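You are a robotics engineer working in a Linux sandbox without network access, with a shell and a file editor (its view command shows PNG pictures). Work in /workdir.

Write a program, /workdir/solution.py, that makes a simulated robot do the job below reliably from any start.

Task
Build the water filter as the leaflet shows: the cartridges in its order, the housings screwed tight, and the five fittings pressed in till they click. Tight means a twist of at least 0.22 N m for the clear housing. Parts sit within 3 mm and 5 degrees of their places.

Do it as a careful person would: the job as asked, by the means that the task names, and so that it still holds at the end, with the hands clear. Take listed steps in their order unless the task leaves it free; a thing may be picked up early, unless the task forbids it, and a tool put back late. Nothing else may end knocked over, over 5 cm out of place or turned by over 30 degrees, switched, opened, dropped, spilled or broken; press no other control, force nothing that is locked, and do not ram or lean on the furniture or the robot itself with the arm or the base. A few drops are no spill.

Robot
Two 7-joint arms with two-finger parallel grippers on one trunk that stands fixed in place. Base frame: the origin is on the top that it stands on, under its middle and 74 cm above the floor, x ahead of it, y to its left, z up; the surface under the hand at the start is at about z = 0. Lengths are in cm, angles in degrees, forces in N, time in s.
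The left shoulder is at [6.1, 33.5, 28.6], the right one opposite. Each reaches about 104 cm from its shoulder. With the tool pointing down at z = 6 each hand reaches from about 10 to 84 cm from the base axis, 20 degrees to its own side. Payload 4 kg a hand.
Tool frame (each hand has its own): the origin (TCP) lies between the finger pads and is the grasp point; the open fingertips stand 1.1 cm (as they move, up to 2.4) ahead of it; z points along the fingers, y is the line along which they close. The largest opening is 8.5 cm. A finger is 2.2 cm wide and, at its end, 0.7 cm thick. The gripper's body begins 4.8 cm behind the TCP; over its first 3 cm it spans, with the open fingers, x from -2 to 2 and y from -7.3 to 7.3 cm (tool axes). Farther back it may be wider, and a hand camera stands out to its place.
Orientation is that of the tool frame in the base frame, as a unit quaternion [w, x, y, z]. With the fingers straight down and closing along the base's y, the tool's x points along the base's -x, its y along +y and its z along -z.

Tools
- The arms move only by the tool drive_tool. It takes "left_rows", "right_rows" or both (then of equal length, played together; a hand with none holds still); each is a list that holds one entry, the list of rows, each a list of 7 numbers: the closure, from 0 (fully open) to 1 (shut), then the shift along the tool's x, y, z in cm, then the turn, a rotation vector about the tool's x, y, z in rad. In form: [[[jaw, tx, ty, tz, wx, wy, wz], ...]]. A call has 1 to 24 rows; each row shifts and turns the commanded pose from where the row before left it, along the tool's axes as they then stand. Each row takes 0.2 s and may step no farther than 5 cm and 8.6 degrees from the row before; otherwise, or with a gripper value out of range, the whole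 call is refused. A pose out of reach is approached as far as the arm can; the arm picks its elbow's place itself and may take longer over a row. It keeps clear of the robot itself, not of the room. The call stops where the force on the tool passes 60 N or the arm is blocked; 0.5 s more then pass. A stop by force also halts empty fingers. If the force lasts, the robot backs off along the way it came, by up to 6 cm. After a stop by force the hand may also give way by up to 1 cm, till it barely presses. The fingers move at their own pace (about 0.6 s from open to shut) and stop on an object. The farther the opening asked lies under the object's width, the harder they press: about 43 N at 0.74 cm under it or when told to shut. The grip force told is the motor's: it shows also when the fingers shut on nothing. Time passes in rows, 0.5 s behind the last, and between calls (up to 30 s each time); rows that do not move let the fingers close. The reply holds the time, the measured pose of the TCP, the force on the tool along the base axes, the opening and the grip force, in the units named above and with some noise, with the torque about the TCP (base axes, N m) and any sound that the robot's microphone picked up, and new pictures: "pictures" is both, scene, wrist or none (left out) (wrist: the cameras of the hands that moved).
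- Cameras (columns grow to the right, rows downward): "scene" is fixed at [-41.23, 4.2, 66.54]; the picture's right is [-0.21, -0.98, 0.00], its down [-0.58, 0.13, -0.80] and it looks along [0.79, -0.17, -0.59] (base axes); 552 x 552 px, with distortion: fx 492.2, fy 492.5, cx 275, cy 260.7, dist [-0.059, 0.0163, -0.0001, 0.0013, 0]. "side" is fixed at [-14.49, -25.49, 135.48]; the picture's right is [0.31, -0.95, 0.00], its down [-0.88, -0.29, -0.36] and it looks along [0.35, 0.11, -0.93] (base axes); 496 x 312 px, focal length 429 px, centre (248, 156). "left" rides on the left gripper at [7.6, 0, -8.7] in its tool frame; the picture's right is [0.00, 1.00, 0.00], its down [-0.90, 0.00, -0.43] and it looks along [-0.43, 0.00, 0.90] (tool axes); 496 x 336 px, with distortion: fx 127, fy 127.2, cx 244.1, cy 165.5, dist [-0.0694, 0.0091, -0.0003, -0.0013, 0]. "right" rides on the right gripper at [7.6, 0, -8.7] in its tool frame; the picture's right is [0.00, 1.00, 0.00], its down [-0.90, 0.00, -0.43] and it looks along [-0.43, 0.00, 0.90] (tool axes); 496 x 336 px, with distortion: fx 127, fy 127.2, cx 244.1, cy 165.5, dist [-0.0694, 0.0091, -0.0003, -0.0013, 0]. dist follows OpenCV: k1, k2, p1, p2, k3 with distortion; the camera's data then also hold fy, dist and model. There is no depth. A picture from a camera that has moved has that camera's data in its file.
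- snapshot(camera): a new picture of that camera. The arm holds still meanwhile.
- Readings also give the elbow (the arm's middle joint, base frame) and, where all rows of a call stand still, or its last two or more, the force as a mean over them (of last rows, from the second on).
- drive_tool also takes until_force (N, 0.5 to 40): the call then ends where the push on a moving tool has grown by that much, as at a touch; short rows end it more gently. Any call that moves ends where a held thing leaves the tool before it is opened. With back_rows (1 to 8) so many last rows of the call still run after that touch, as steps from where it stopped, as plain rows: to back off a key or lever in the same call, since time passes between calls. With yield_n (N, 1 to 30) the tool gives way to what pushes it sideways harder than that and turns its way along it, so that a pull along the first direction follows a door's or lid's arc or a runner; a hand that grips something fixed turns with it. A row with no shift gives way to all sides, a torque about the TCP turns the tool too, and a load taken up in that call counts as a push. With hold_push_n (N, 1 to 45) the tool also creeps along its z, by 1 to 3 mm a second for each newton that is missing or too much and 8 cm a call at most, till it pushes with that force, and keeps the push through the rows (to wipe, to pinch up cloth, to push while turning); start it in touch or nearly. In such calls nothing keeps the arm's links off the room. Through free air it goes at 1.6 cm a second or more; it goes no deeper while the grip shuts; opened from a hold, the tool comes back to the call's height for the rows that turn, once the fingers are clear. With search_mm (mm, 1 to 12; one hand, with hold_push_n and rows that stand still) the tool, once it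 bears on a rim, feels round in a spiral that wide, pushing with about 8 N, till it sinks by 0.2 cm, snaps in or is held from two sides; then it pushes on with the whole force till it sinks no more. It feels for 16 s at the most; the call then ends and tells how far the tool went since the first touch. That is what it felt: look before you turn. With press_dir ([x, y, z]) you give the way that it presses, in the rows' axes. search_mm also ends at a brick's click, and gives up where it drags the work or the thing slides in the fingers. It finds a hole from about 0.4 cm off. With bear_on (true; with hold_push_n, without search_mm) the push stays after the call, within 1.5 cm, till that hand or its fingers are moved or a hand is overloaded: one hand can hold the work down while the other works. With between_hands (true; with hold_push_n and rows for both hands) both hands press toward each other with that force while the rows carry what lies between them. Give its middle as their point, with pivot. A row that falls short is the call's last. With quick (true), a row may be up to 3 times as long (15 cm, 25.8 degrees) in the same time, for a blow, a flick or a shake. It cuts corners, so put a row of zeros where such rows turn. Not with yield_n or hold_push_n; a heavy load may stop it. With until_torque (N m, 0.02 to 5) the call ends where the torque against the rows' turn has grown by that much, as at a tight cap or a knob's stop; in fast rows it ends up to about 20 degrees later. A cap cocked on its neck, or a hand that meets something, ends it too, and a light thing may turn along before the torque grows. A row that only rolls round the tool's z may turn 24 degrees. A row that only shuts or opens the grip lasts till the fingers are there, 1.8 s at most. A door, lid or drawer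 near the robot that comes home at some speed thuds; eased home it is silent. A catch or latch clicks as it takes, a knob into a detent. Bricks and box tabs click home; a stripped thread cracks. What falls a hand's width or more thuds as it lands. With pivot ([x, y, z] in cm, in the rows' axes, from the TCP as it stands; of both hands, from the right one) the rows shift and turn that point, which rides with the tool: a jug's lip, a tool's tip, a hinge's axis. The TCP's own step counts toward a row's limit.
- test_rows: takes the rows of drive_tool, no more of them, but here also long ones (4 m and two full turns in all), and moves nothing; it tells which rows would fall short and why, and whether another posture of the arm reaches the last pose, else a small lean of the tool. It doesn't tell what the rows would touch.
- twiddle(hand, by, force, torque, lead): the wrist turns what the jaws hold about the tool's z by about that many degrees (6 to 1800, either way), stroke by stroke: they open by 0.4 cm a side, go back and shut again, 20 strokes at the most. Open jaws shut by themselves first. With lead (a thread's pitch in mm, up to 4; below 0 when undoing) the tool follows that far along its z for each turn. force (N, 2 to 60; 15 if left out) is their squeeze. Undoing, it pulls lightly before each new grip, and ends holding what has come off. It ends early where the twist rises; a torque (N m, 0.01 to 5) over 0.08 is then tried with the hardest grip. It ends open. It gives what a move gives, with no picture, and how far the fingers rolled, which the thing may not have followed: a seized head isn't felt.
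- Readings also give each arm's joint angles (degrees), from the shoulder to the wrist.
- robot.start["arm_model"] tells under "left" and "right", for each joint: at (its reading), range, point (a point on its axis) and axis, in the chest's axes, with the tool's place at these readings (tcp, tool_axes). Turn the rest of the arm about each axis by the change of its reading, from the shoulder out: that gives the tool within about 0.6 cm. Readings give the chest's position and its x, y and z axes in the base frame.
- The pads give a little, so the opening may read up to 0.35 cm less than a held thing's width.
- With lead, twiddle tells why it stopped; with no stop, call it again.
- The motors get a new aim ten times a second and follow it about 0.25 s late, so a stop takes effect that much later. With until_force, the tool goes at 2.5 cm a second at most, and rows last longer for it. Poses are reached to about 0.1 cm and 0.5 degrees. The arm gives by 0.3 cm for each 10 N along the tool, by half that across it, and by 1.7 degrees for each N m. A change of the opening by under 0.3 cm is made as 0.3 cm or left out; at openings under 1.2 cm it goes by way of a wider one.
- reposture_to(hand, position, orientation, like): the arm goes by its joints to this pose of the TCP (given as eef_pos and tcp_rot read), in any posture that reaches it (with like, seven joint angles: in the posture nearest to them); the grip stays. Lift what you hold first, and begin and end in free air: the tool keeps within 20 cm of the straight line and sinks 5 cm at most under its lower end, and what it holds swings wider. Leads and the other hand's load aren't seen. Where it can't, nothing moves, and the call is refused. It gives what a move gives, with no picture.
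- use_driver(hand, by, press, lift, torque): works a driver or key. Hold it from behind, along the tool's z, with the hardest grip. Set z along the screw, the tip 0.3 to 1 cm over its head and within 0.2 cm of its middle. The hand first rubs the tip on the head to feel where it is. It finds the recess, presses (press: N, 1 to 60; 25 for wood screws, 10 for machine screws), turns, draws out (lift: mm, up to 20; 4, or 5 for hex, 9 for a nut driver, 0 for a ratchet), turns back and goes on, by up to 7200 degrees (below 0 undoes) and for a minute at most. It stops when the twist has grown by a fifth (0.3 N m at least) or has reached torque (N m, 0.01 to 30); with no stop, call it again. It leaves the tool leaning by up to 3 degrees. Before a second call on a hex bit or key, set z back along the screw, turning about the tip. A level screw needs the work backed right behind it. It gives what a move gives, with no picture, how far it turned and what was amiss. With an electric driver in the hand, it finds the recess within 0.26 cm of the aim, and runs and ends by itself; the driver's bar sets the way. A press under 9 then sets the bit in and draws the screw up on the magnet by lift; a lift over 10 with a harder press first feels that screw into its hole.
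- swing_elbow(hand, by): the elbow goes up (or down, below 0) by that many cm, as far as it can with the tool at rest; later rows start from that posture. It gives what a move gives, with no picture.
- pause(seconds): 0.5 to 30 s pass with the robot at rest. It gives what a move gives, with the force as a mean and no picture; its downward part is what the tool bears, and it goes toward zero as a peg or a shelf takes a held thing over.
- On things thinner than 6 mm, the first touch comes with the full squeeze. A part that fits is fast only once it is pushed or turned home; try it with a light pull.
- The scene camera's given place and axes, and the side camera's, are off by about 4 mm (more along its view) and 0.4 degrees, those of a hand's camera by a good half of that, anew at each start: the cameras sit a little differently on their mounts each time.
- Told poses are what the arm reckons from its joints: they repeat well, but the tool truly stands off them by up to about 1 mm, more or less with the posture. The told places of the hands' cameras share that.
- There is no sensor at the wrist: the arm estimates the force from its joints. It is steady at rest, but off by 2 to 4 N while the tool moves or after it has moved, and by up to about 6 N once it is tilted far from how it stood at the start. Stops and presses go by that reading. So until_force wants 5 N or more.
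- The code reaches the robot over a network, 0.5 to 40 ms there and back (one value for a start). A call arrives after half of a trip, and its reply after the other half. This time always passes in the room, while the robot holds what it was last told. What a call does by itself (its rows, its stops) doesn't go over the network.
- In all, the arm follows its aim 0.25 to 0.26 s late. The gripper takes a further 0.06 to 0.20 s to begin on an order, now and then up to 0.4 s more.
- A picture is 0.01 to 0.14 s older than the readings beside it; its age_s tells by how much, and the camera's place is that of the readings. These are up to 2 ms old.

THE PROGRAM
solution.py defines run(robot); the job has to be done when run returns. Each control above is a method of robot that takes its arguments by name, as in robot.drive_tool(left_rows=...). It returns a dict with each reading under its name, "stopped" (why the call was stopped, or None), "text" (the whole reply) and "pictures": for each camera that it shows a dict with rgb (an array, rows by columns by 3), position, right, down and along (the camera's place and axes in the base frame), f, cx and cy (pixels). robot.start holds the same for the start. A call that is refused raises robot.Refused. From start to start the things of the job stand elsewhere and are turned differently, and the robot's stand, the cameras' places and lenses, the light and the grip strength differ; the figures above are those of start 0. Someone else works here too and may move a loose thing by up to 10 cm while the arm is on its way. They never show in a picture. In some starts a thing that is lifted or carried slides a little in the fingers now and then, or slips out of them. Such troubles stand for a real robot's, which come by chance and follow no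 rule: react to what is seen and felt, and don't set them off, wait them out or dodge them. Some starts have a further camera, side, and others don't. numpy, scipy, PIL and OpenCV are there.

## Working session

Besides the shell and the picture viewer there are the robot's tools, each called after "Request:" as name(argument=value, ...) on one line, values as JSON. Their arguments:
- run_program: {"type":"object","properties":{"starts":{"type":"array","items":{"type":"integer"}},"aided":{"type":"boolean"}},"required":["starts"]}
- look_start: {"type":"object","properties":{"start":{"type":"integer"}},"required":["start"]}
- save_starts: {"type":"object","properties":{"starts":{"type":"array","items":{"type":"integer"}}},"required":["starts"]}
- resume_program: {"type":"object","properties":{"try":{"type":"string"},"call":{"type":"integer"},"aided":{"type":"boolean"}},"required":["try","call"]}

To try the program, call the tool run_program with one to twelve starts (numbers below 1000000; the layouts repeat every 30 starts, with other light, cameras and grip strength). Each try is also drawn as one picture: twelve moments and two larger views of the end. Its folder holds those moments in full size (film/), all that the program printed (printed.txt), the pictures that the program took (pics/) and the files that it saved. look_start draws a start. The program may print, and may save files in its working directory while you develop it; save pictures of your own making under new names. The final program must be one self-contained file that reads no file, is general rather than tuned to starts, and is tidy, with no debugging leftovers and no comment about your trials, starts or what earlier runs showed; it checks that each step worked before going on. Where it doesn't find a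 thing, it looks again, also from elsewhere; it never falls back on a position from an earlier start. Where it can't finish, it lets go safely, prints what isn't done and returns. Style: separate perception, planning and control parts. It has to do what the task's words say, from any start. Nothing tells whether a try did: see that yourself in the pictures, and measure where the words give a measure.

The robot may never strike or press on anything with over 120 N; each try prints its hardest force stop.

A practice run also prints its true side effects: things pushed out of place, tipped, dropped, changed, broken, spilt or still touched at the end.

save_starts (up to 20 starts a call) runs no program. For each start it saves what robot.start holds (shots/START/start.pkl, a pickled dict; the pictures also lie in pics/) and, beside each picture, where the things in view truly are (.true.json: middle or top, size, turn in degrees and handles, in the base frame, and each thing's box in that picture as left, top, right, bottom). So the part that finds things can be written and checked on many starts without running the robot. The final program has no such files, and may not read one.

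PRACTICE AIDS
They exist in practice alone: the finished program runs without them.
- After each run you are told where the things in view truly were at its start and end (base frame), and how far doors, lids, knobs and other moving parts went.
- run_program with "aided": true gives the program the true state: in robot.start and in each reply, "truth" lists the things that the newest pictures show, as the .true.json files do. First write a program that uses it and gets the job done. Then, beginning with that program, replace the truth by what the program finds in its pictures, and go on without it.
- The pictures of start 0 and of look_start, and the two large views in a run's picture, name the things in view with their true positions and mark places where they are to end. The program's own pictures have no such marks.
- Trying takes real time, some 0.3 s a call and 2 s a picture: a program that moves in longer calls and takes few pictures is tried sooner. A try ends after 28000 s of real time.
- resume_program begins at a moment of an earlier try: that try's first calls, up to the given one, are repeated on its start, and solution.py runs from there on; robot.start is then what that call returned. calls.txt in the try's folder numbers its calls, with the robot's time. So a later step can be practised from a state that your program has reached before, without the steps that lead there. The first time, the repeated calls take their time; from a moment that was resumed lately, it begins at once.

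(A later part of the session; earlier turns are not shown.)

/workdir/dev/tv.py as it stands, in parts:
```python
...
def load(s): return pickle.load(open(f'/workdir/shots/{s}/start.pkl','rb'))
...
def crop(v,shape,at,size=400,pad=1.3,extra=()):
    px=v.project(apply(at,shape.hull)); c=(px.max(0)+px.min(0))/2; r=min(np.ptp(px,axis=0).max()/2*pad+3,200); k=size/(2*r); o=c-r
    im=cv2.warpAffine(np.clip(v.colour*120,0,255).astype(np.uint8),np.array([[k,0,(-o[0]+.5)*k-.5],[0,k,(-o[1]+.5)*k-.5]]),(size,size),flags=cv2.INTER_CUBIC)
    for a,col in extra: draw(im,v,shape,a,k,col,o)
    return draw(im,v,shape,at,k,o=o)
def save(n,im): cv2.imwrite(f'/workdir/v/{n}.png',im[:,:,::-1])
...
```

```bash
cd /workdir; ls runs/041_start89 runs/041_start89/pics | head -20; ls runs/041_start89/pics | wc -l; cp solution.py dev/solution_b7.py; for s in 84 85 86 87 88 90 91 92 93 94 95; do echo $s $(grep -c -i "snap\b" runs/041_start$s/calls.txt); done; head -5 runs/041_start89/calls.txt | cut -c1-200
```

```text
runs/041_start89:
calls.txt
film
film.png
pics
printed.txt
solution.py

runs/041_start89/pics:
000_left.json
000_left.png
000_right.json
000_right.png
000_scene.json
000_scene.png
000_side.json
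000_side.png
004_left.json
004_left.png
006_left.json
634
84 0
85 0
86 0
87 0
88 0
90 0
91 0
92 0
93 0
94 0
95 0
1 4.3 s drive_tool
2 6.5 s drive_tool
3 6.6 s snapshot
4 9.3 s drive_tool
5 9.4 s snapshot
```

View /workdir/runs/041_start89/film.png

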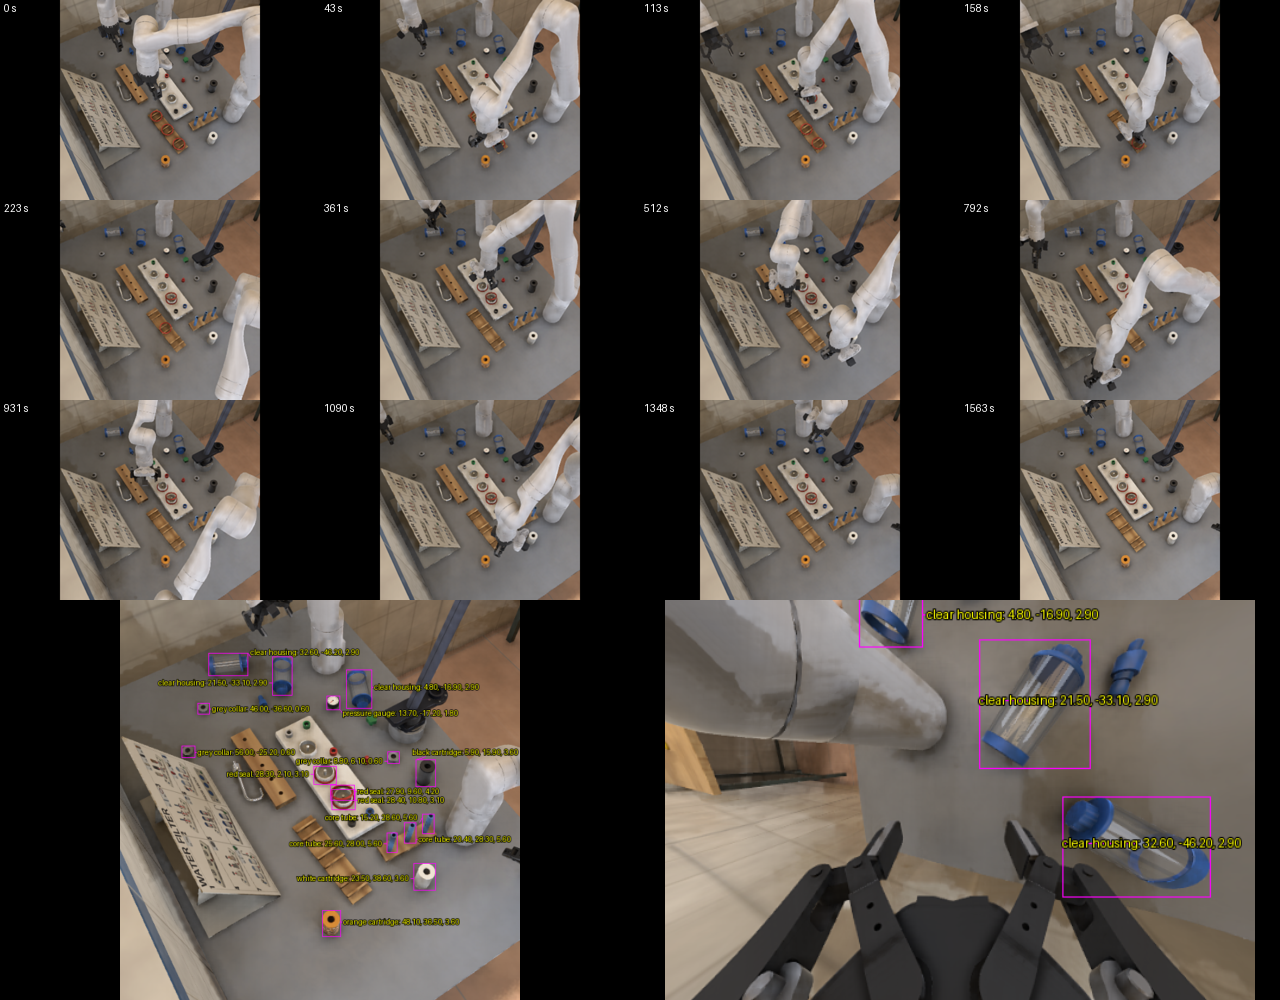

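```bash
cd /workdir; ls runs/041_start86/film; cat runs/041_start86/printed.txt | cut -c1-160; python3 - <<'E'
from PIL import Image,ImageDraw
S=[84,85,86,87,88,90,91,92,93,94,95]
W=Image.new('RGB',(4*400,3*400))
for i,s in enumerate(S):
    import glob
    f=sorted(glob.glob(f'runs/041_start{s}/film/*'))
    f=[x for x in f if x.endswith(('png','jpg'))]
    im=Image.open(f[11] if len(f)>=12 else f[-1]).convert('RGB'); w,h=im.size
    im=im.crop((int(w*.22),int(h*.2),int(w*.82),int(h*.8))).resize((400,400),Image.LANCZOS)
    ImageDraw.Draw(im).text((4,4),str(s),fill=(255,255,0)); W.paste(im,(i%4*400,i//4*400))
W.save('v/a.png')
E
sed -n '1,3p' runs/041_start86/calls.txt; grep -v "drive_tool$\|snapshot$" runs/041_start86/calls.txt | tail -22
```

```text
00_0s.png
01_49s.png
02_116s.png
03_182s.png
04_279s.png
05_426s.png
06_683s.png
07_847s.png
08_1095s.png
09_1420s.png
10_1753s.png
11_2121s.png
the collar of socket 2: the grip missed
the collar of socket 2: the part is no longer where it was
the plug: the part slipped as it was lifted
the connector: the right arm was stopped on its way: stopped in row 6 (right hand): the arm was blocked (upper arm on something outside); the commanded pose is 
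the tap: the fingers met something
the tap: the fingers met something
the tap: the fingers met something
the tap: the fingers met something
the tap: the fingers met something
the tap: there is no place to put it down
The filter is built.
1 4.3 s drive_tool
2 6.2 s drive_tool
3 8.4 s swing_elbow
565 798.9 s swing_elbow
584 828.0 s swing_elbow
597 912.2 s twiddle
598 925.4 s twiddle
671 1016.3 s swing_elbow
680 1095.1 s twiddle
681 1121.1 s twiddle
703 1143.8 s swing_elbow
713 1160.2 s swing_elbow
743 1278.4 s twiddle
809 1361.5 s swing_elbow
816 1375.6 s swing_elbow
854 1445.0 s swing_elbow
870 1466.7 s swing_elbow
902 1513.8 s swing_elbow
961 1614.9 s swing_elbow
996 1671.5 s swing_elbow
1026 1730.1 s swing_elbow
1048 1767.7 s swing_elbow
1095 1859.1 s reposture_to
1114 1889.6 s swing_elbow
1134 1921.1 s swing_elbow
```

View /workdir/v/a.png

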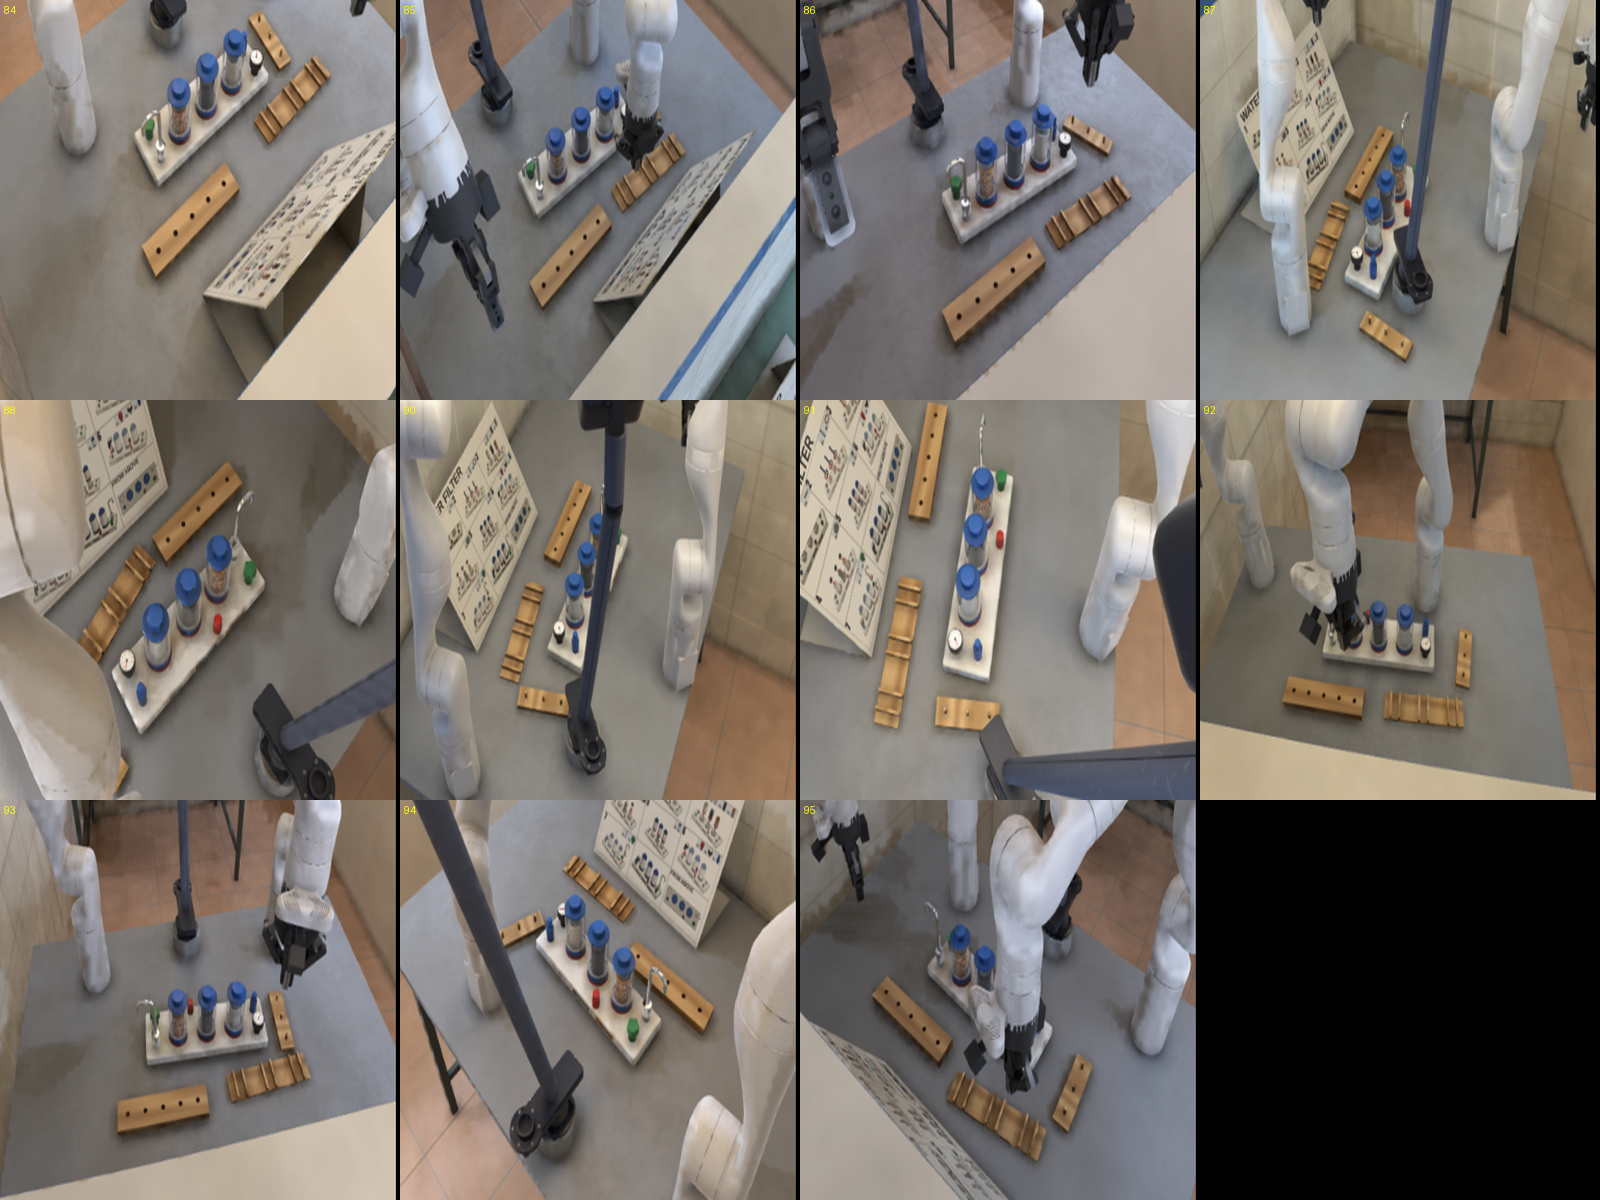

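```bash
cd /workdir; python3 - <<'E'
import json,glob,numpy as np
T={int(l.split()[0]):l.split() for l in open('runs/041_start86/calls.txt') if l[0].isdigit()}
for f in sorted(glob.glob('runs/041_start86/pics/*.json'),key=lambda f:int(f.split('/')[-1].split('_')[0])):
    n=int(f.split('/')[-1].split('_')[0])
    if 835<n<985:
        d=json.load(open(f)); print(n,T[n][1],f.split('_')[-1][:-5],np.round(d['position'],0),np.round(d['along'],2))
E
grep -n "WALL_\|MAST_\|BENCH_" dev/src/b_models.py dev/src/c_robot.py; grep -n "SOCKET_TOP\b.*=\|PLATE_TOP.*=\|\"seal\"" dev/src/b_models.py dev/src/fg_grips.py | cut -c1-190
```

```text
838 1416.3 right [ 37. -33.  21.] [-0.64 -0.37 -0.68]
840 1419.8 right [ 28. -17.  20.] [-0.64 -0.37 -0.67]
842 1426.0 right [ 35. -22.  13.] [-0.64 -0.37 -0.67]
844 1427.2 right [ 42. -32.  14.] [-0.65  0.05 -0.76]
852 1443.4 right [ 59. -39.  14.] [-0.43  0.49 -0.76]
860 1456.0 right [ 53. -39.  15.] [-0.38  0.21 -0.9 ]
862 1457.1 right [ 52. -31.  18.] [ 0.05 -0.05 -1.  ]
872 1468.1 right [21.  2. 19.] [-0.38  0.22 -0.9 ]
874 1469.7 right [21. 16. 19.] [-0.38 -0.22 -0.9 ]
878 1475.4 right [ 9. 14.  6.] [ 0.93 -0.36 -0.01]
896 1499.3 right [14.  9. 20.] [ 0.21 -0.37 -0.9 ]
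898 1505.0 left [51. -5. 18.] [-0.22  0.37 -0.9 ]
904 1515.6 right [42. -0. 19.] [ 0.41 -0.13 -0.9 ]
913 1528.6 right [30. 30. 20.] [ 0.37  0.14 -0.92]
916 1533.5 right [41. 29. 16.] [-0.31 -0.25 -0.92]
921 1542.6 right [31. 21. 19.] [-0.09  0.42 -0.9 ]
932 1559.6 right [36. 24. 19.] [-0.22  0.68 -0.7 ]
934 1563.3 right [25. 26. 20.] [-0.    0.43 -0.9 ]
950 1593.1 right [33. 27. 22.] [-0.37  0.21 -0.9 ]
954 1596.5 right [ 53. -30.  13.] [-0.    0.74 -0.68]
965 1620.3 right [ 51. -33.  24.] [ 0.22  0.37 -0.9 ]
967 1623.3 right [ 35. -24.  24.] [ 0.21  0.38 -0.9 ]
969 1624.8 right [ 37. -21.  13.] [ 0.64  0.37 -0.68]
971 1626.7 right [ 40. -28.  16.] [ 0.33  0.27 -0.9 ]
dev/src/b_models.py:253:BENCH_LOW, BENCH_HIGH = np.array([-59.0, -36.0]), np.array([59.0, 45.0])
dev/src/b_models.py:254:WALL_BACK, WALL_RIGHT = 45.0, 63.5
dev/src/c_robot.py:51:MAST_FOOT = np.concatenate([
dev/src/c_robot.py:54:MAST_POLE = np.concatenate([np.c_[np.linspace((0.5, 0, 12), (-18, 0, 78), 24), np.full(24, 2.4)],
dev/src/b_models.py:150:    "seal": Shape(pipe(2.75 * direction(np.arange(17) * np.pi / 8) + 0.25 * EZ, 0.25, "red")),
dev/src/b_models.py:171:KIT = {"housing": 3, "tube": 3, "seal": 3, "orange": 1, "black": 1, "white": 1, "gauge": 1, "knob": 1, "plug": 1,
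dev/src/b_models.py:177:    "tube": [UPRIGHT, LYING], "seal": [UPRIGHT], "collar": [UPRIGHT, LYING],
dev/src/b_models.py:184:STANDING = ("tube", "seal", "collar", *CARTRIDGES)
dev/src/b_models.py:195:PLATE_TOP, PORT_TOP, SOCKET_TOP, PIN_TOP = 2.8, 4.2, 4.4, 4.8
dev/src/b_models.py:205:    return [drum(PLATE_TOP, PORT_TOP, 1.0, PORT_LOOKS[name], at=at, bore=0.52, inside="black")]
dev/src/b_models.py:209:    return [drum(PLATE_TOP, SOCKET_TOP, 2.4, "none", at=at, bore=2.11, inside="soot"),
dev/src/b_models.py:210:            drum(PLATE_TOP, PLATE_TOP + 0.01, 2.11, "soot", at=at),
dev/src/b_models.py:211:            drum(PLATE_TOP, PIN_TOP, 0.36, "soot", "white", at=at)]
dev/src/b_models.py:217:SEATED = {"seal": Shape(SHAPES["seal"].drums + [drum(0, SOCKET_TOP - PLATE_TOP, 2.4, "none")]),
dev/src/b_models.py:218:          "tube": Shape(SHAPES["tube"].drums + [drum(0, SOCKET_TOP - PLATE_TOP, 2.4, "none", bore=2.11)]),
dev/src/b_models.py:239:    "seal": Fitting(SOCKET, PIN_TOP, 5.8, SOCKET_TOP + 0.2, PLATE_TOP, SOCKET_TOP + 0.15),
dev/src/b_models.py:255:RACKS = {"seal": np.array([24.6, 6.2, 1.6]), "spare": np.array([26.0, 5.6, 2.2]), "tube": np.array([15.0, 4.4, 1.2])}
dev/src/fg_grips.py:93:    if kind == "seal":
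dev/src/fg_grips.py:127:    height, opening = {"seal": (0.5, 5.15), "tap": (3.6, 1.3)}.get(kind, (SHAPES[kind].hull[:, 2].max(), 0.0))
dev/src/fg_grips.py:267:    return level if kind == "seal" else level + 0.1
```

```bash
cd /workdir; sed -n '868,906p' runs/041_start86/calls.txt | tr '\n' ';' | sed 's/drive_tool/d/g'; echo; sed -n 48,60p dev/src/c_robot.py; python3 - <<'E'
from PIL import Image,ImageDraw
W=Image.new('RGB',(3*496,2*336))
for i,n in enumerate(['872_right','874_right','878_right','896_right','898_left','904_right']):
    im=Image.open(f'runs/041_start86/pics/{n}.png').convert('RGB'); ImageDraw.Draw(im).text((4,4),n,fill=(255,255,0)); W.paste(im,(i%3*496,i//3*336))
W.save('v/a.png')
E
```

```text
868 1463.9 s d;869 1465.2 s d;870 1466.7 s swing_elbow;871 1468.0 s d;872 1468.1 s snapshot;873 1469.7 s d;874 1469.7 s snapshot;875 1471.6 s d;876 1472.3 s d;877 1473.8 s d;878 1475.4 s d;879 1477.5 s d;880 1478.2 s d;881 1479.0 s d;882 1479.7 s d;883 1480.5 s d;884 1481.2 s d;885 1482.0 s d;886 1482.8 s d;887 1483.5 s d;888 1484.8 s d;889 1486.7 s d;890 1486.7 s snapshot;891 1489.8 s d;892 1492.2 s d;893 1493.9 s d;894 1494.0 s snapshot;895 1497.0 s d;896 1499.3 s d;897 1501.7 s d;898 1505.0 s d;899 1507.3 s d;900 1509.4 s d;901 1511.3 s d;902 1513.8 s swing_elbow;903 1515.6 s d;904 1515.6 s snapshot;905 1517.0 s d;906 1517.1 s snapshot;
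    return np.concatenate([points, np.broadcast_to(body[:, 3:], points.shape[:-1] + (1,))], -1)


MAST_FOOT = np.concatenate([
    np.c_[2.9 * direction(np.arange(10) * np.pi / 5) + 2.2 * EZ, np.full(10, 2.6)], balls([0], [0], [6], 3.0),
    balls(np.linspace(-9.8, 6.5, 11), [-1.5, 1.5], [9.8], 1.4)])
MAST_POLE = np.concatenate([np.c_[np.linspace((0.5, 0, 12), (-18, 0, 78), 24), np.full(24, 2.4)],
                            balls([-13], [-4.5, 4.5], [82], 6.0)])


class Arm:
    """Kinematics of one arm. All methods take stacks of joint vectors or poses."""
```

View /workdir/v/a.png

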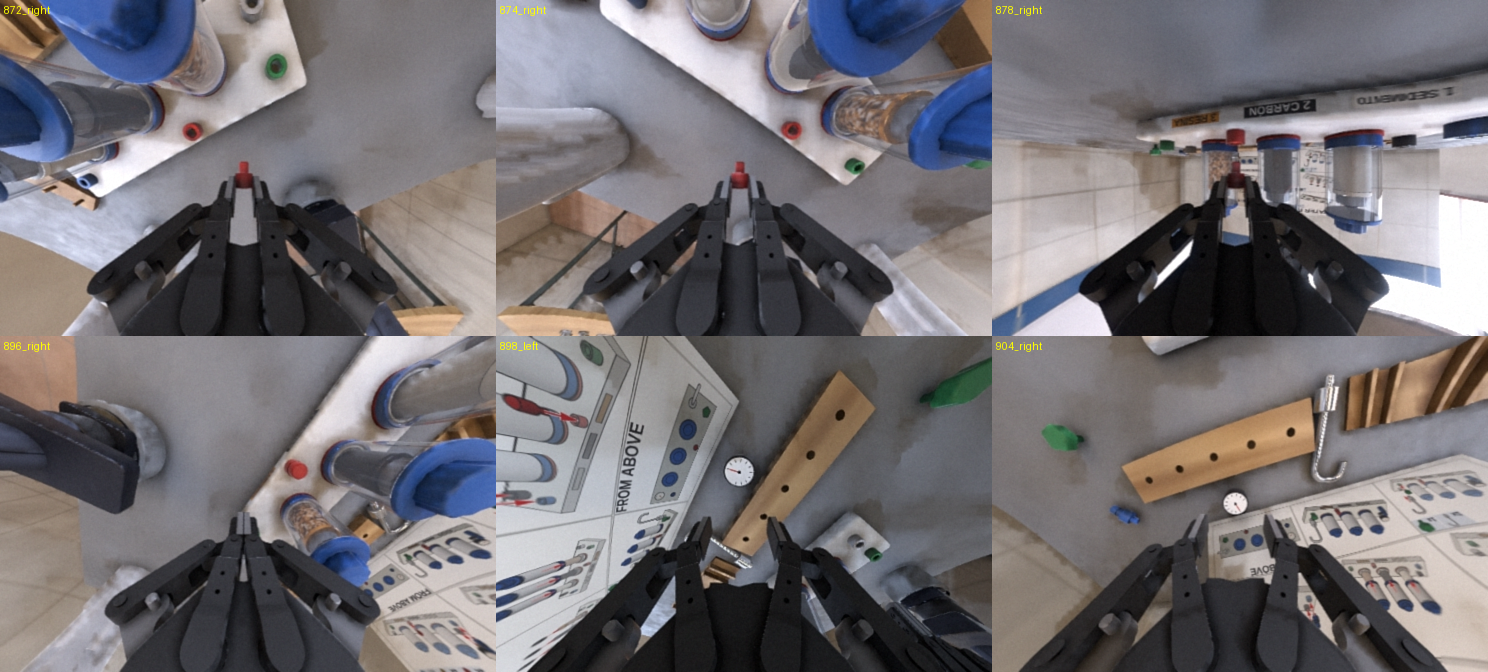

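```bash
cd /workdir; python3 - <<'E'
import json,glob,numpy as np
C=[l.split() for l in open('runs/041_start86/calls.txt') if l[0].isdigit()]
snaps=[int(c[0]) for c in C if c[3]=='snapshot']
P=[f for f in sorted(glob.glob('runs/041_start86/pics/*.json'),key=lambda f:int(f.split('/')[-1].split('_')[0])) if '/000_' not in f]
print(len(snaps),len(P))
M=dict(zip(snaps,P)); t0=0
for c in C:
    n=int(c[0]); dt=float(c[1])-t0; t0=float(c[1])
    if 955<=n<=1010:
        if n in M: d=json.load(open(M[n])); print('\n',n,M[n].split('/')[-1],np.round(d['position'],0),np.round(d['along'],2),end=' ')
        else: print(f'{n}{c[3][0]}({dt:.1f})',end=' ')
E
grep -l "was blocked" runs/0{3[4-9],40}_*/log.txt 2>/dev/null; grep -h "was blocked" runs/0{3[4-9],40}_*/log.txt | grep -v PRINT | cut -c1-210
```

```text
208 208
955d(1.0) 956d(1.8) 957d(1.2) 958d(10.3) 959d(1.0) 960d(1.5) 961s(1.6) 962d(1.6) 963d(0.7) 964d(1.6) 965d(1.5) 966d(2.3) 967d(0.7) 968d(0.8) 969d(0.7) 970d(0.7) 971d(1.2) 972d(0.8) 
 973 1035_left.json [32. 34. 20.] [-0.65 -0.36 -0.67] 974d(7.6) 975d(2.4) 976d(2.5) 
 977 1039_right.json [35. 11. 13.] [ 0.64 -0.37 -0.68] 978d(3.0) 979d(0.9) 980d(1.0) 
 981 1043_right.json [43.  9. 19.] [-0.15  0.11 -0.98] 982d(2.2) 983d(2.1) 984d(1.5) 985d(0.7) 986d(2.5) 987d(0.8) 988d(3.9) 989d(0.8) 
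 990 1052_left.json [49. 22. 13.] [-0.64 -0.37 -0.68] 991d(3.6) 992d(1.9) 993d(1.8) 994d(1.4) 
 995 1058_left.json [44. 11. 19.] [-0.17  0.   -0.99] 996s(3.3) 997d(1.3) 
 998 1061_left.json [45. 10. 18.] [-0.16  0.07 -0.98] 999d(2.5) 1000d(2.0) 1001d(0.8) 1002d(3.9) 
 1003 1066_left.json [38. 21. 12.] [ 0.7  -0.16 -0.7 ] 1004d(1.4) 
 1005 1068_left.json [37. 10. 14.] [ 0.7   0.16 -0.7 ] 1006d(3.9) 1007d(0.7) 1008d(1.8) 1009d(1.5) 1010d(3.1) 
```

```bash
cd /workdir/dev; sed -n 58,158p src/c_robot.py
```

```text
class Arm:
    """Kinematics of one arm. All methods take stacks of joint vectors or poses."""

    LINKS = ((1, 0.0, 6.0), (2, 0.2, 5.2), (2, 0.38, 4.9), (2, 0.56, 4.9), (2, 0.76, 5.0), (3, 0.0, 6.6),
             (4, 0.28, 4.9), (4, 0.5, 4.4), (4, 0.73, 4.3), (5, 0.0, 5.6), (6, 0.2, 4.2), (6, 0.34, 4.0),
             (6, 0.46, 4.0))

    def __init__(self, model, chest):
        self.limits = np.radians(model["range"])
        self.points, self.axes = np.array(model["point"]) + chest, unit(np.array(model["axis"]))
        self.tool = pose(np.array(model["tcp"]) + chest,
                         Rotation.from_matrix(np.array(model["tool_axes"]).T).as_matrix())
        for i in range(6, -1, -1):
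            back = about(self.axes[i], -np.radians(model["at"][i]))
            self.points[i:] = (self.points[i:] - self.points[i]) @ back.T + self.points[i]
            self.axes[i:] = self.axes[i:] @ back.T
            self.tool = turned(self.tool, back, self.points[i])
        self.shoulder = self.points[1]
        self.upper, self.fore, self.hand = np.diff(np.r_[self.points[1::2, 2], self.tool[2, 3]])
        self.column = balls(self.points[:1, 0], self.points[:1, 1], np.arange(1, 30, 3.5), 5.2)
        self.radii = np.array([link[2] for link in self.LINKS])
        self.dead_ends = []

    def _chain(self, q):
        rotation, shift = np.eye(3), np.zeros(3)
        points, axes = [], []
        for i in range(7):
            points.append(np.broadcast_to(rotation @ self.points[i] + shift, q.shape[:-1] + (3,)))
            rotation = rotation @ about(self.axes[i], q[..., i])
            shift = points[-1] - rotation @ self.points[i]
            axes.append(rotation @ self.axes[i])
        return np.stack(points, -2), np.stack(axes, -2), pose(shift, rotation) @ self.tool

    def forward(self, q):
        return self._chain(q)[2]

    def link_balls(self, q):
        points, _, tool = self._chain(q)
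        stops = [points[..., 1, :], points[..., 3, :], points[..., 5, :], tool[..., :3, 3]]
        centres = np.stack([stops[(j - 1) // 2] * (1 - f) + stops[(j + 1) // 2] * f for j, f, _ in self.LINKS], -2)
        return np.concatenate([centres, np.broadcast_to(self.radii[:, None], centres.shape[:-1] + (1,))], -1)

    def body(self, q, opening):
        return np.concatenate([self.link_balls(q), moved(self.forward(q), hand_balls(opening))], -2)

    def follow(self, q, target, rounds=2):
        """The joints that reach the target with the least motion, as the robot picks them, and the miss."""
        for _ in range(rounds):
            points, axes, tool = self._chain(q)
            e = target[..., :3, :3] @ np.swapaxes(tool[..., :3, :3], -1, -2)
            error = np.concatenate([(target - tool)[..., :3, 3] / 30,
                                    (e[..., [2, 0, 1], [1, 2, 0]] - e[..., [1, 2, 0], [2, 0, 1]]) / 2], -1)
            jt = np.concatenate([np.cross(axes, tool[..., None, :3, 3] - points) / 30, axes], -1)
            gram = np.swapaxes(jt, -1, -2) @ jt + 1e-3 * np.eye(6)
            q = q + (jt @ np.linalg.solve(gram, error[..., None]))[..., 0]
        return q, norm(error) * 30

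    def wrist(self, tool):
        return tool[..., :3, 3] - self.hand * tool[..., :3, 2]

    def _elbow_axes(self, wrist):
        line = unit(wrist - self.shoulder)
        up = unit(EZ - line * line[..., 2:])
        return line, up, np.cross(up, line)

    def swivel(self, q):
        """How far the elbow is swung from its highest place about the line from shoulder to wrist."""
        points = self._chain(q)[0]
        _, up, side = self._elbow_axes(points[..., 5, :])
        elbow = points[..., 3, :] - self.shoulder
        return np.arctan2(dot(elbow, side), dot(elbow, up))

    def solve(self, tool, swivel, back_shoulder=False, back_wrist=False):
        """Joints for a tool pose and a swivel, good to a degree or two."""
        def angles(m, flip):
            a = np.stack([np.arctan2(m[..., 1, 2], m[..., 0, 2]), np.arccos(np.clip(m[..., 2, 2], -1, 1)),
                          np.arctan2(m[..., 2, 1], -m[..., 2, 0])], -1)
            return a * [1, -1, 1] + [np.pi, 0, np.pi] if flip else a

        wrist = self.wrist(tool)
        line, up, side = self._elbow_axes(wrist)
        bend = np.arccos(np.clip((norm(wrist - self.shoulder) ** 2 - self.upper ** 2 - self.fore ** 2)
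                                 / (2 * self.upper * self.fore), -1, 1))
        out = np.cos(swivel)[..., None] * up + np.sin(swivel)[..., None] * side
        rise = np.arctan2(self.fore * np.sin(bend), self.upper + self.fore * np.cos(bend))[..., None]
        z, y = np.cos(rise) * line + np.sin(rise) * out, np.cross(out, line)
        upper = np.stack([np.cross(y, z), y, z], -1)
        rest = np.swapaxes(upper @ about(EY, bend), -1, -2) @ tool[..., :3, :3] @ self.tool[:3, :3].T
        q = np.concatenate([angles(upper, back_shoulder), np.broadcast_to(bend, z.shape[:-1])[..., None],
                            angles(rest, back_wrist)], -1)
        return wrap(q * np.sign(self.axes.sum(1)))

    def backward(self, points):
        """A cost for reaching behind the shoulder, or across the mast."""
        outward = heading(points - self.shoulder) * np.sign(self.shoulder[1])
        return 0.15 * np.maximum(np.abs(outward - 12 * DEG) / DEG - 95, 0)

    def spare(self, q):
        """The least angle left to a joint's limit; the stretched elbow counts as a limit too."""
        room = np.minimum(q - self.limits[:, 0], self.limits[:, 1] - q)
        return np.minimum(room.min(-1), q[..., 3] - 14 * DEG)
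```

```bash
cd /workdir; python3 - <<'E'
import json,glob,numpy as np
C=[l.split() for l in open('runs/041_start86/calls.txt') if l[0].isdigit()]
snaps=[int(c[0]) for c in C if c[3]=='snapshot']
P=[f for f in sorted(glob.glob('runs/041_start86/pics/*.json'),key=lambda f:int(f.split('/')[-1].split('_')[0])) if '/000_' not in f]
M=dict(zip(snaps,P)); t0=0
for c in C:
    n=int(c[0]); dt=float(c[1])-t0; t0=float(c[1])
    if 878<=n<=950:
        if n in M: d=json.load(open(M[n])); print('\n',n,M[n].split('/')[-1],np.round(d['position'],0),np.round(d['along'],2),end=' ')
        else: print(f'{n}{c[3][0]}({dt:.1f})',end=' ')
E
cd dev; cat dry.py; cat fake.py
```

```text
878d(1.6) 879d(2.1) 880d(0.7) 881d(0.8) 882d(0.7) 883d(0.8) 884d(0.7) 885d(0.8) 886d(0.8) 887d(0.7) 888d(1.3) 889d(1.9) 
 890 950_right.json [33. 27. 22.] [-0.37  0.21 -0.9 ] 891d(3.1) 892d(2.4) 893d(1.7) 
 894 954_right.json [ 53. -30.  13.] [-0.    0.74 -0.68] 895d(3.0) 896d(2.3) 897d(2.4) 898d(3.3) 899d(2.3) 900d(2.1) 901d(1.9) 902s(2.5) 903d(1.8) 
 904 965_right.json [ 51. -33.  24.] [ 0.22  0.37 -0.9 ] 905d(1.4) 
 906 967_right.json [ 35. -24.  24.] [ 0.21  0.38 -0.9 ] 907d(4.0) 
 908 969_right.json [ 37. -21.  13.] [ 0.64  0.37 -0.68] 909d(2.8) 
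 910 971_right.json [ 40. -28.  16.] [ 0.33  0.27 -0.9 ] 911d(1.0) 912d(1.9) 913d(1.7) 914d(1.2) 915d(1.3) 916d(2.4) 917d(2.3) 918d(2.2) 919d(1.7) 920d(1.6) 921d(1.3) 922d(1.4) 923d(1.3) 
 924 985_right.json [ 47. -23.  16.] [ 0.3  -0.31 -0.9 ] 925d(0.8) 926d(1.5) 927d(1.8) 928d(1.1) 929d(1.3) 930d(1.9) 931d(1.7) 932d(4.2) 933d(1.8) 934d(1.9) 935d(3.7) 936d(2.1) 
 937 998_left.json [ 58. -23.  14.] [-0.37 -0.76 -0.53] 938d(3.7) 
 939 1000_left.json [ 51. -27.  18.] [ 0.05 -0.06 -1.  ] 940d(1.1) 941d(2.7) 942d(1.7) 943d(1.1) 944d(1.5) 945d(4.9) 946d(1.3) 
 947 1009_left.json [24. 30. 20.] [ 0.06  0.39 -0.92] 948d(2.2) 
 949 1011_left.json [34. 32. 17.] [-0.57  0.1  -0.81] 950d(3.6) """dry run of the control flow on the kinematic stand-in, perception stubbed"""
from fake import *
import devlog,sys
G=vars(sol)
if sys.argv[1].isdigit() and len(sys.argv[1])<3:
    r=Fake(int(sys.argv[1])); rig=Rig(r); world=pickle.load(open(f'worlds/{sys.argv[1]}.pkl','rb')); world.surveyed=True; seats=[s for s in seats_in_order(CARTRIDGES)]
    for k in KIT:
        for _ in range(world.missing(k)): seats.remove([s for s in seats if s.kind==k][-1])
else:
    f=sorted(glob.glob(f'/workdir/runs/{sys.argv[1]}/ckpt/00*'))[0]; c=pickle.load(open(f,'rb'))
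    r=Fake(0); r.start.update(c['state']); r.q={h:np.radians(c['state'][h+'_joint angles']) for h in HANDS}
    rig=Rig(r); world,seats=devlog.unpack(G,c)
ARMS.update(rig.arms); r.twiddle=lambda **k:{**r.reply(),'stopped':'twist'}
pilot=Pilot(rig,world); scout=Scout(rig,pilot,world); b=Builder(rig,pilot,scout,world)
sol.LOG=lambda *a:None
class V:
    def __init__(s,e): s.eye=e
N=[0,0]
def view(h): N[1]+=1; return V(apply(rig.tool(h),CAMERA_AT))
pilot.view=view; scout.measure=lambda t,v:True; scout.still_there=lambda *a:True; scout.track_manifold=lambda v:0; scout.dbg_pose=lambda *a:0
scout.mouth=lambda seat,v:world.pose_of(seat,0.)[:3,3]; b.check_grip=lambda *a:None; b.holding=lambda h:True
def insp(seat,views=None,least=0.1): pilot.look(world.pose_of(seat,FITS[seat.kind].home)[:3,3]+seat.thing.shape.middle,17); seat.thing.at=pose(world.pose_of(seat,FITS[seat.kind].home)[:3,3],about(EZ,heading(seat.thing.at[:3,0])))
b.inspect=insp; scout.sits=lambda seat:(insp(seat),True)[1]; b.feel_level=lambda h,e:e; sol.facing=lambda k,at,v:at
pr=b.press
def press(seat): pr(seat); rig.clicks+=1; return 0.0
b.press=press; b.tighten=lambda h,w:(rig.grip(h,w+1.5),True)[1]
sc=b.screw
def tw(**k): rig.grip(k['hand'],4.9); return {**r.reply(),'stopped':'twist'}
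r.twiddle=tw
call=rig.call
def cc(*a,**k): N[0]+=1; return call(*a,**k)
rig.call=cc
for name in ('raise_elbow','clear_way','detour','reposture'):
    def w(self,*a,_f=getattr(Pilot,name),_n=name):
        x=_f(self,*a)
        if x: print(_n[:3].upper(),end=' ')
        return x
    setattr(Pilot,name,w)
b.ROUNDS=5; go=Pilot.go
def go2(self,hand,goals,costs,tails=None,opening=None):
    try: return go(self,hand,goals,costs,tails,opening)
    except NoWay:
        if len(sys.argv)>2:
            print('\nNOWAY',hand,sys._getframe(1).f_code.co_name,'other',np.degrees(rig.joints(other(hand))).round(),rig.tool(other(hand))[:3,3].round())
            __import__('whyno').why(hand,goals,costs,tails,self.surroundings(hand),self.moving_body(hand,opening),rig.joints(hand),rig.tool(hand),rig.arms[hand])
        raise
Pilot.go=go2
import os
if 'MR' in os.environ:
    mr=Pilot.make_room
    def mr2(self,hand,wanted,enough):
        now=gaps([Balls(wanted)],rig.body(hand)[2:],18,bench=False).min()
        arm=rig.arms[hand]; tools=resting_poses(arm); bodies=arm.body(arm.solve(tools,np.zeros(len(tools))),FULL_OPENING)[:,2:]
        room=gaps([Balls(wanted)],bodies,18,bench=False).min(1)
        if os.environ['MR']=='2' and now<enough:
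            rc=reach_cost(arm,self.surroundings(hand),tools)
            for i in np.argsort(-room)[:60:3]: print(tools[i,:3,3].round(),'room %.1f reach %.1f'%(room[i],rc[i]),'free %.1f'%gaps(self.surroundings(hand),moved(tools[i],self.moving_body(hand))).min(),self.plan(hand,tools[i:i+1],np.zeros(1)) is not None)
        x=mr(self,hand,wanted,enough); print('\nMR',hand,'now %.1f'%now,enough,'best %.1f'%room.max(),tools[room.argmax(),:3,3].round(),'->',x,rig.tool(hand)[:3,3].round(),np.degrees(rig.joints(hand)).round(), 'room', np.sort(room)[::-4][:12].round(0)); return x
    Pilot.make_room=mr2
FROM=int(os.environ.get('FROM',0)); TO=int(os.environ.get('TO',99)); rng=np.random.default_rng(int(os.environ.get('SEED',0)))
tk=b.take
def take(thing,seat,move):
    c=thing.centre; m=tk(thing,seat,move)
    if m.stopover or len(sys.argv)>2: print(f"[{thing.kind[:3]} {c[:2].round().astype(int).tolist()} {m.hand[0]}{m.costs[0]:.0f}"+(f">{m.stopover.at[:2,3].round().astype(int).tolist()}{'U' if lean(m.stopover.at)<.1 else ''}]" if m.stopover else ']'),end=' ')
    return m
b.take=take
if 'SEED' in os.environ:
    for t in world.things:
        if t.kind in('seal','tube'): continue
        for _ in range(20):
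            at=turned(shifted(t.at,rng.uniform(0,10)*direction(rng.uniform(0,7))),about(EZ,rng.uniform(-.5,.5)),t.centre)
            h=apply(at,t.shape.hull)
            if gaps(world.solids(without=[t])+[Balls(a.column) for a in rig.arms.values()],np.c_[h,np.zeros(len(h))],bench=False).min()>1.5: t.at=at; break
for k,s in enumerate(seats):
    if k<FROM:
        s.thing=world.loose(s.kind)[0]; s.thing.built=True; s.thing.at=world.pose_of(s,FITS[s.kind].home); continue
    if k>=TO: break
    if not world.loose(s.kind): continue
    t=time.process_time()
    b.install(s)
    if not s.done: print('FAILED',s.name); break
    if time.process_time()-t>6: print(s.kind[:3]+f'{time.process_time()-t:.0f}',end=' ')
b.finish(); print('END',[rig.tool(h)[:3,3].round().tolist() for h in HANDS],end=' ')
print('L'+sys.argv[1],'calls',N,'t',round(r.t))
"""kinematic stand-in for the robot, to test planning offline"""
from tv import *
class Fake:
    class Refused(Exception): pass
    def __init__(s,start):
        s.start=load(start); s.q={h:np.radians(s.start[h+'_joint angles']) for h in HANDS}; s.w={h:8.5 for h in HANDS}; s.t=0; s.hold={h:0 for h in HANDS}
    def reply(s):
        r={'t':s.t,'stopped':None,'text':''}
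        for h in HANDS:
            T=ARMS[h].forward(s.q[h]); x,y,z,w=Rotation.from_matrix(T[:3,:3]).as_quat()
            r.update({h+'_eef_pos':T[:3,3].round(2).tolist(),h+'_tcp_rot':[w,x,y,z],h+'_joint angles':np.degrees(s.q[h]).tolist(),h+'_gripper_width':max(s.w[h],s.hold[h]),h+'_force':[0,0,0],h+'_wrist_torque':[0,0,0]})
        return r
    def drive_tool(s,**k):
        for h in HANDS:
            if h+'_rows' in k:
                T=ARMS[h].forward(s.q[h])
                for row in k[h+'_rows'][0]:
                    assert norm(np.array(row[1:4]))<5 and (norm(np.array(row[4:]))<8.6*DEG or norm(np.array(row[1:6]))<1e-6)
                    T0=T
                    for f in (.5,1):
                        T=T0@pose(np.array(row[1:4])*f,from_rotvec(np.array(row[4:])*f)); s.q[h]=np.clip(ARMS[h].follow(s.q[h],T,3)[0],*ARMS[h].limits.T)
                    s.w[h]=8.5*(1-row[0]); s.t+=.2
        s.t+=.5; return s.reply()
    def swing_elbow(s,hand,by):
        a=ARMS[hand]; q=s.q[hand]; s.q[hand]=np.clip(a.solve(a.forward(q),np.zeros(()),False,q[5]<0),*a.limits.T); s.t+=3; return s.reply()
    def reposture_to(s,hand,position,orientation,like): s.q[hand]=np.radians(like); s.t+=8; return s.reply()
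    def snapshot(s,camera):
        p=dict(s.start['pictures'][camera])
        if camera in HANDS:
            T=ARMS[camera].forward(s.q[camera]); p.update(position=apply(T,CAMERA_AT),right=T[:3,1],down=T[:3,:3]@[-.903,0,-.43],along=T[:3,:3]@[-.43,0,.903])
        return {'pictures':{camera:p}}
```

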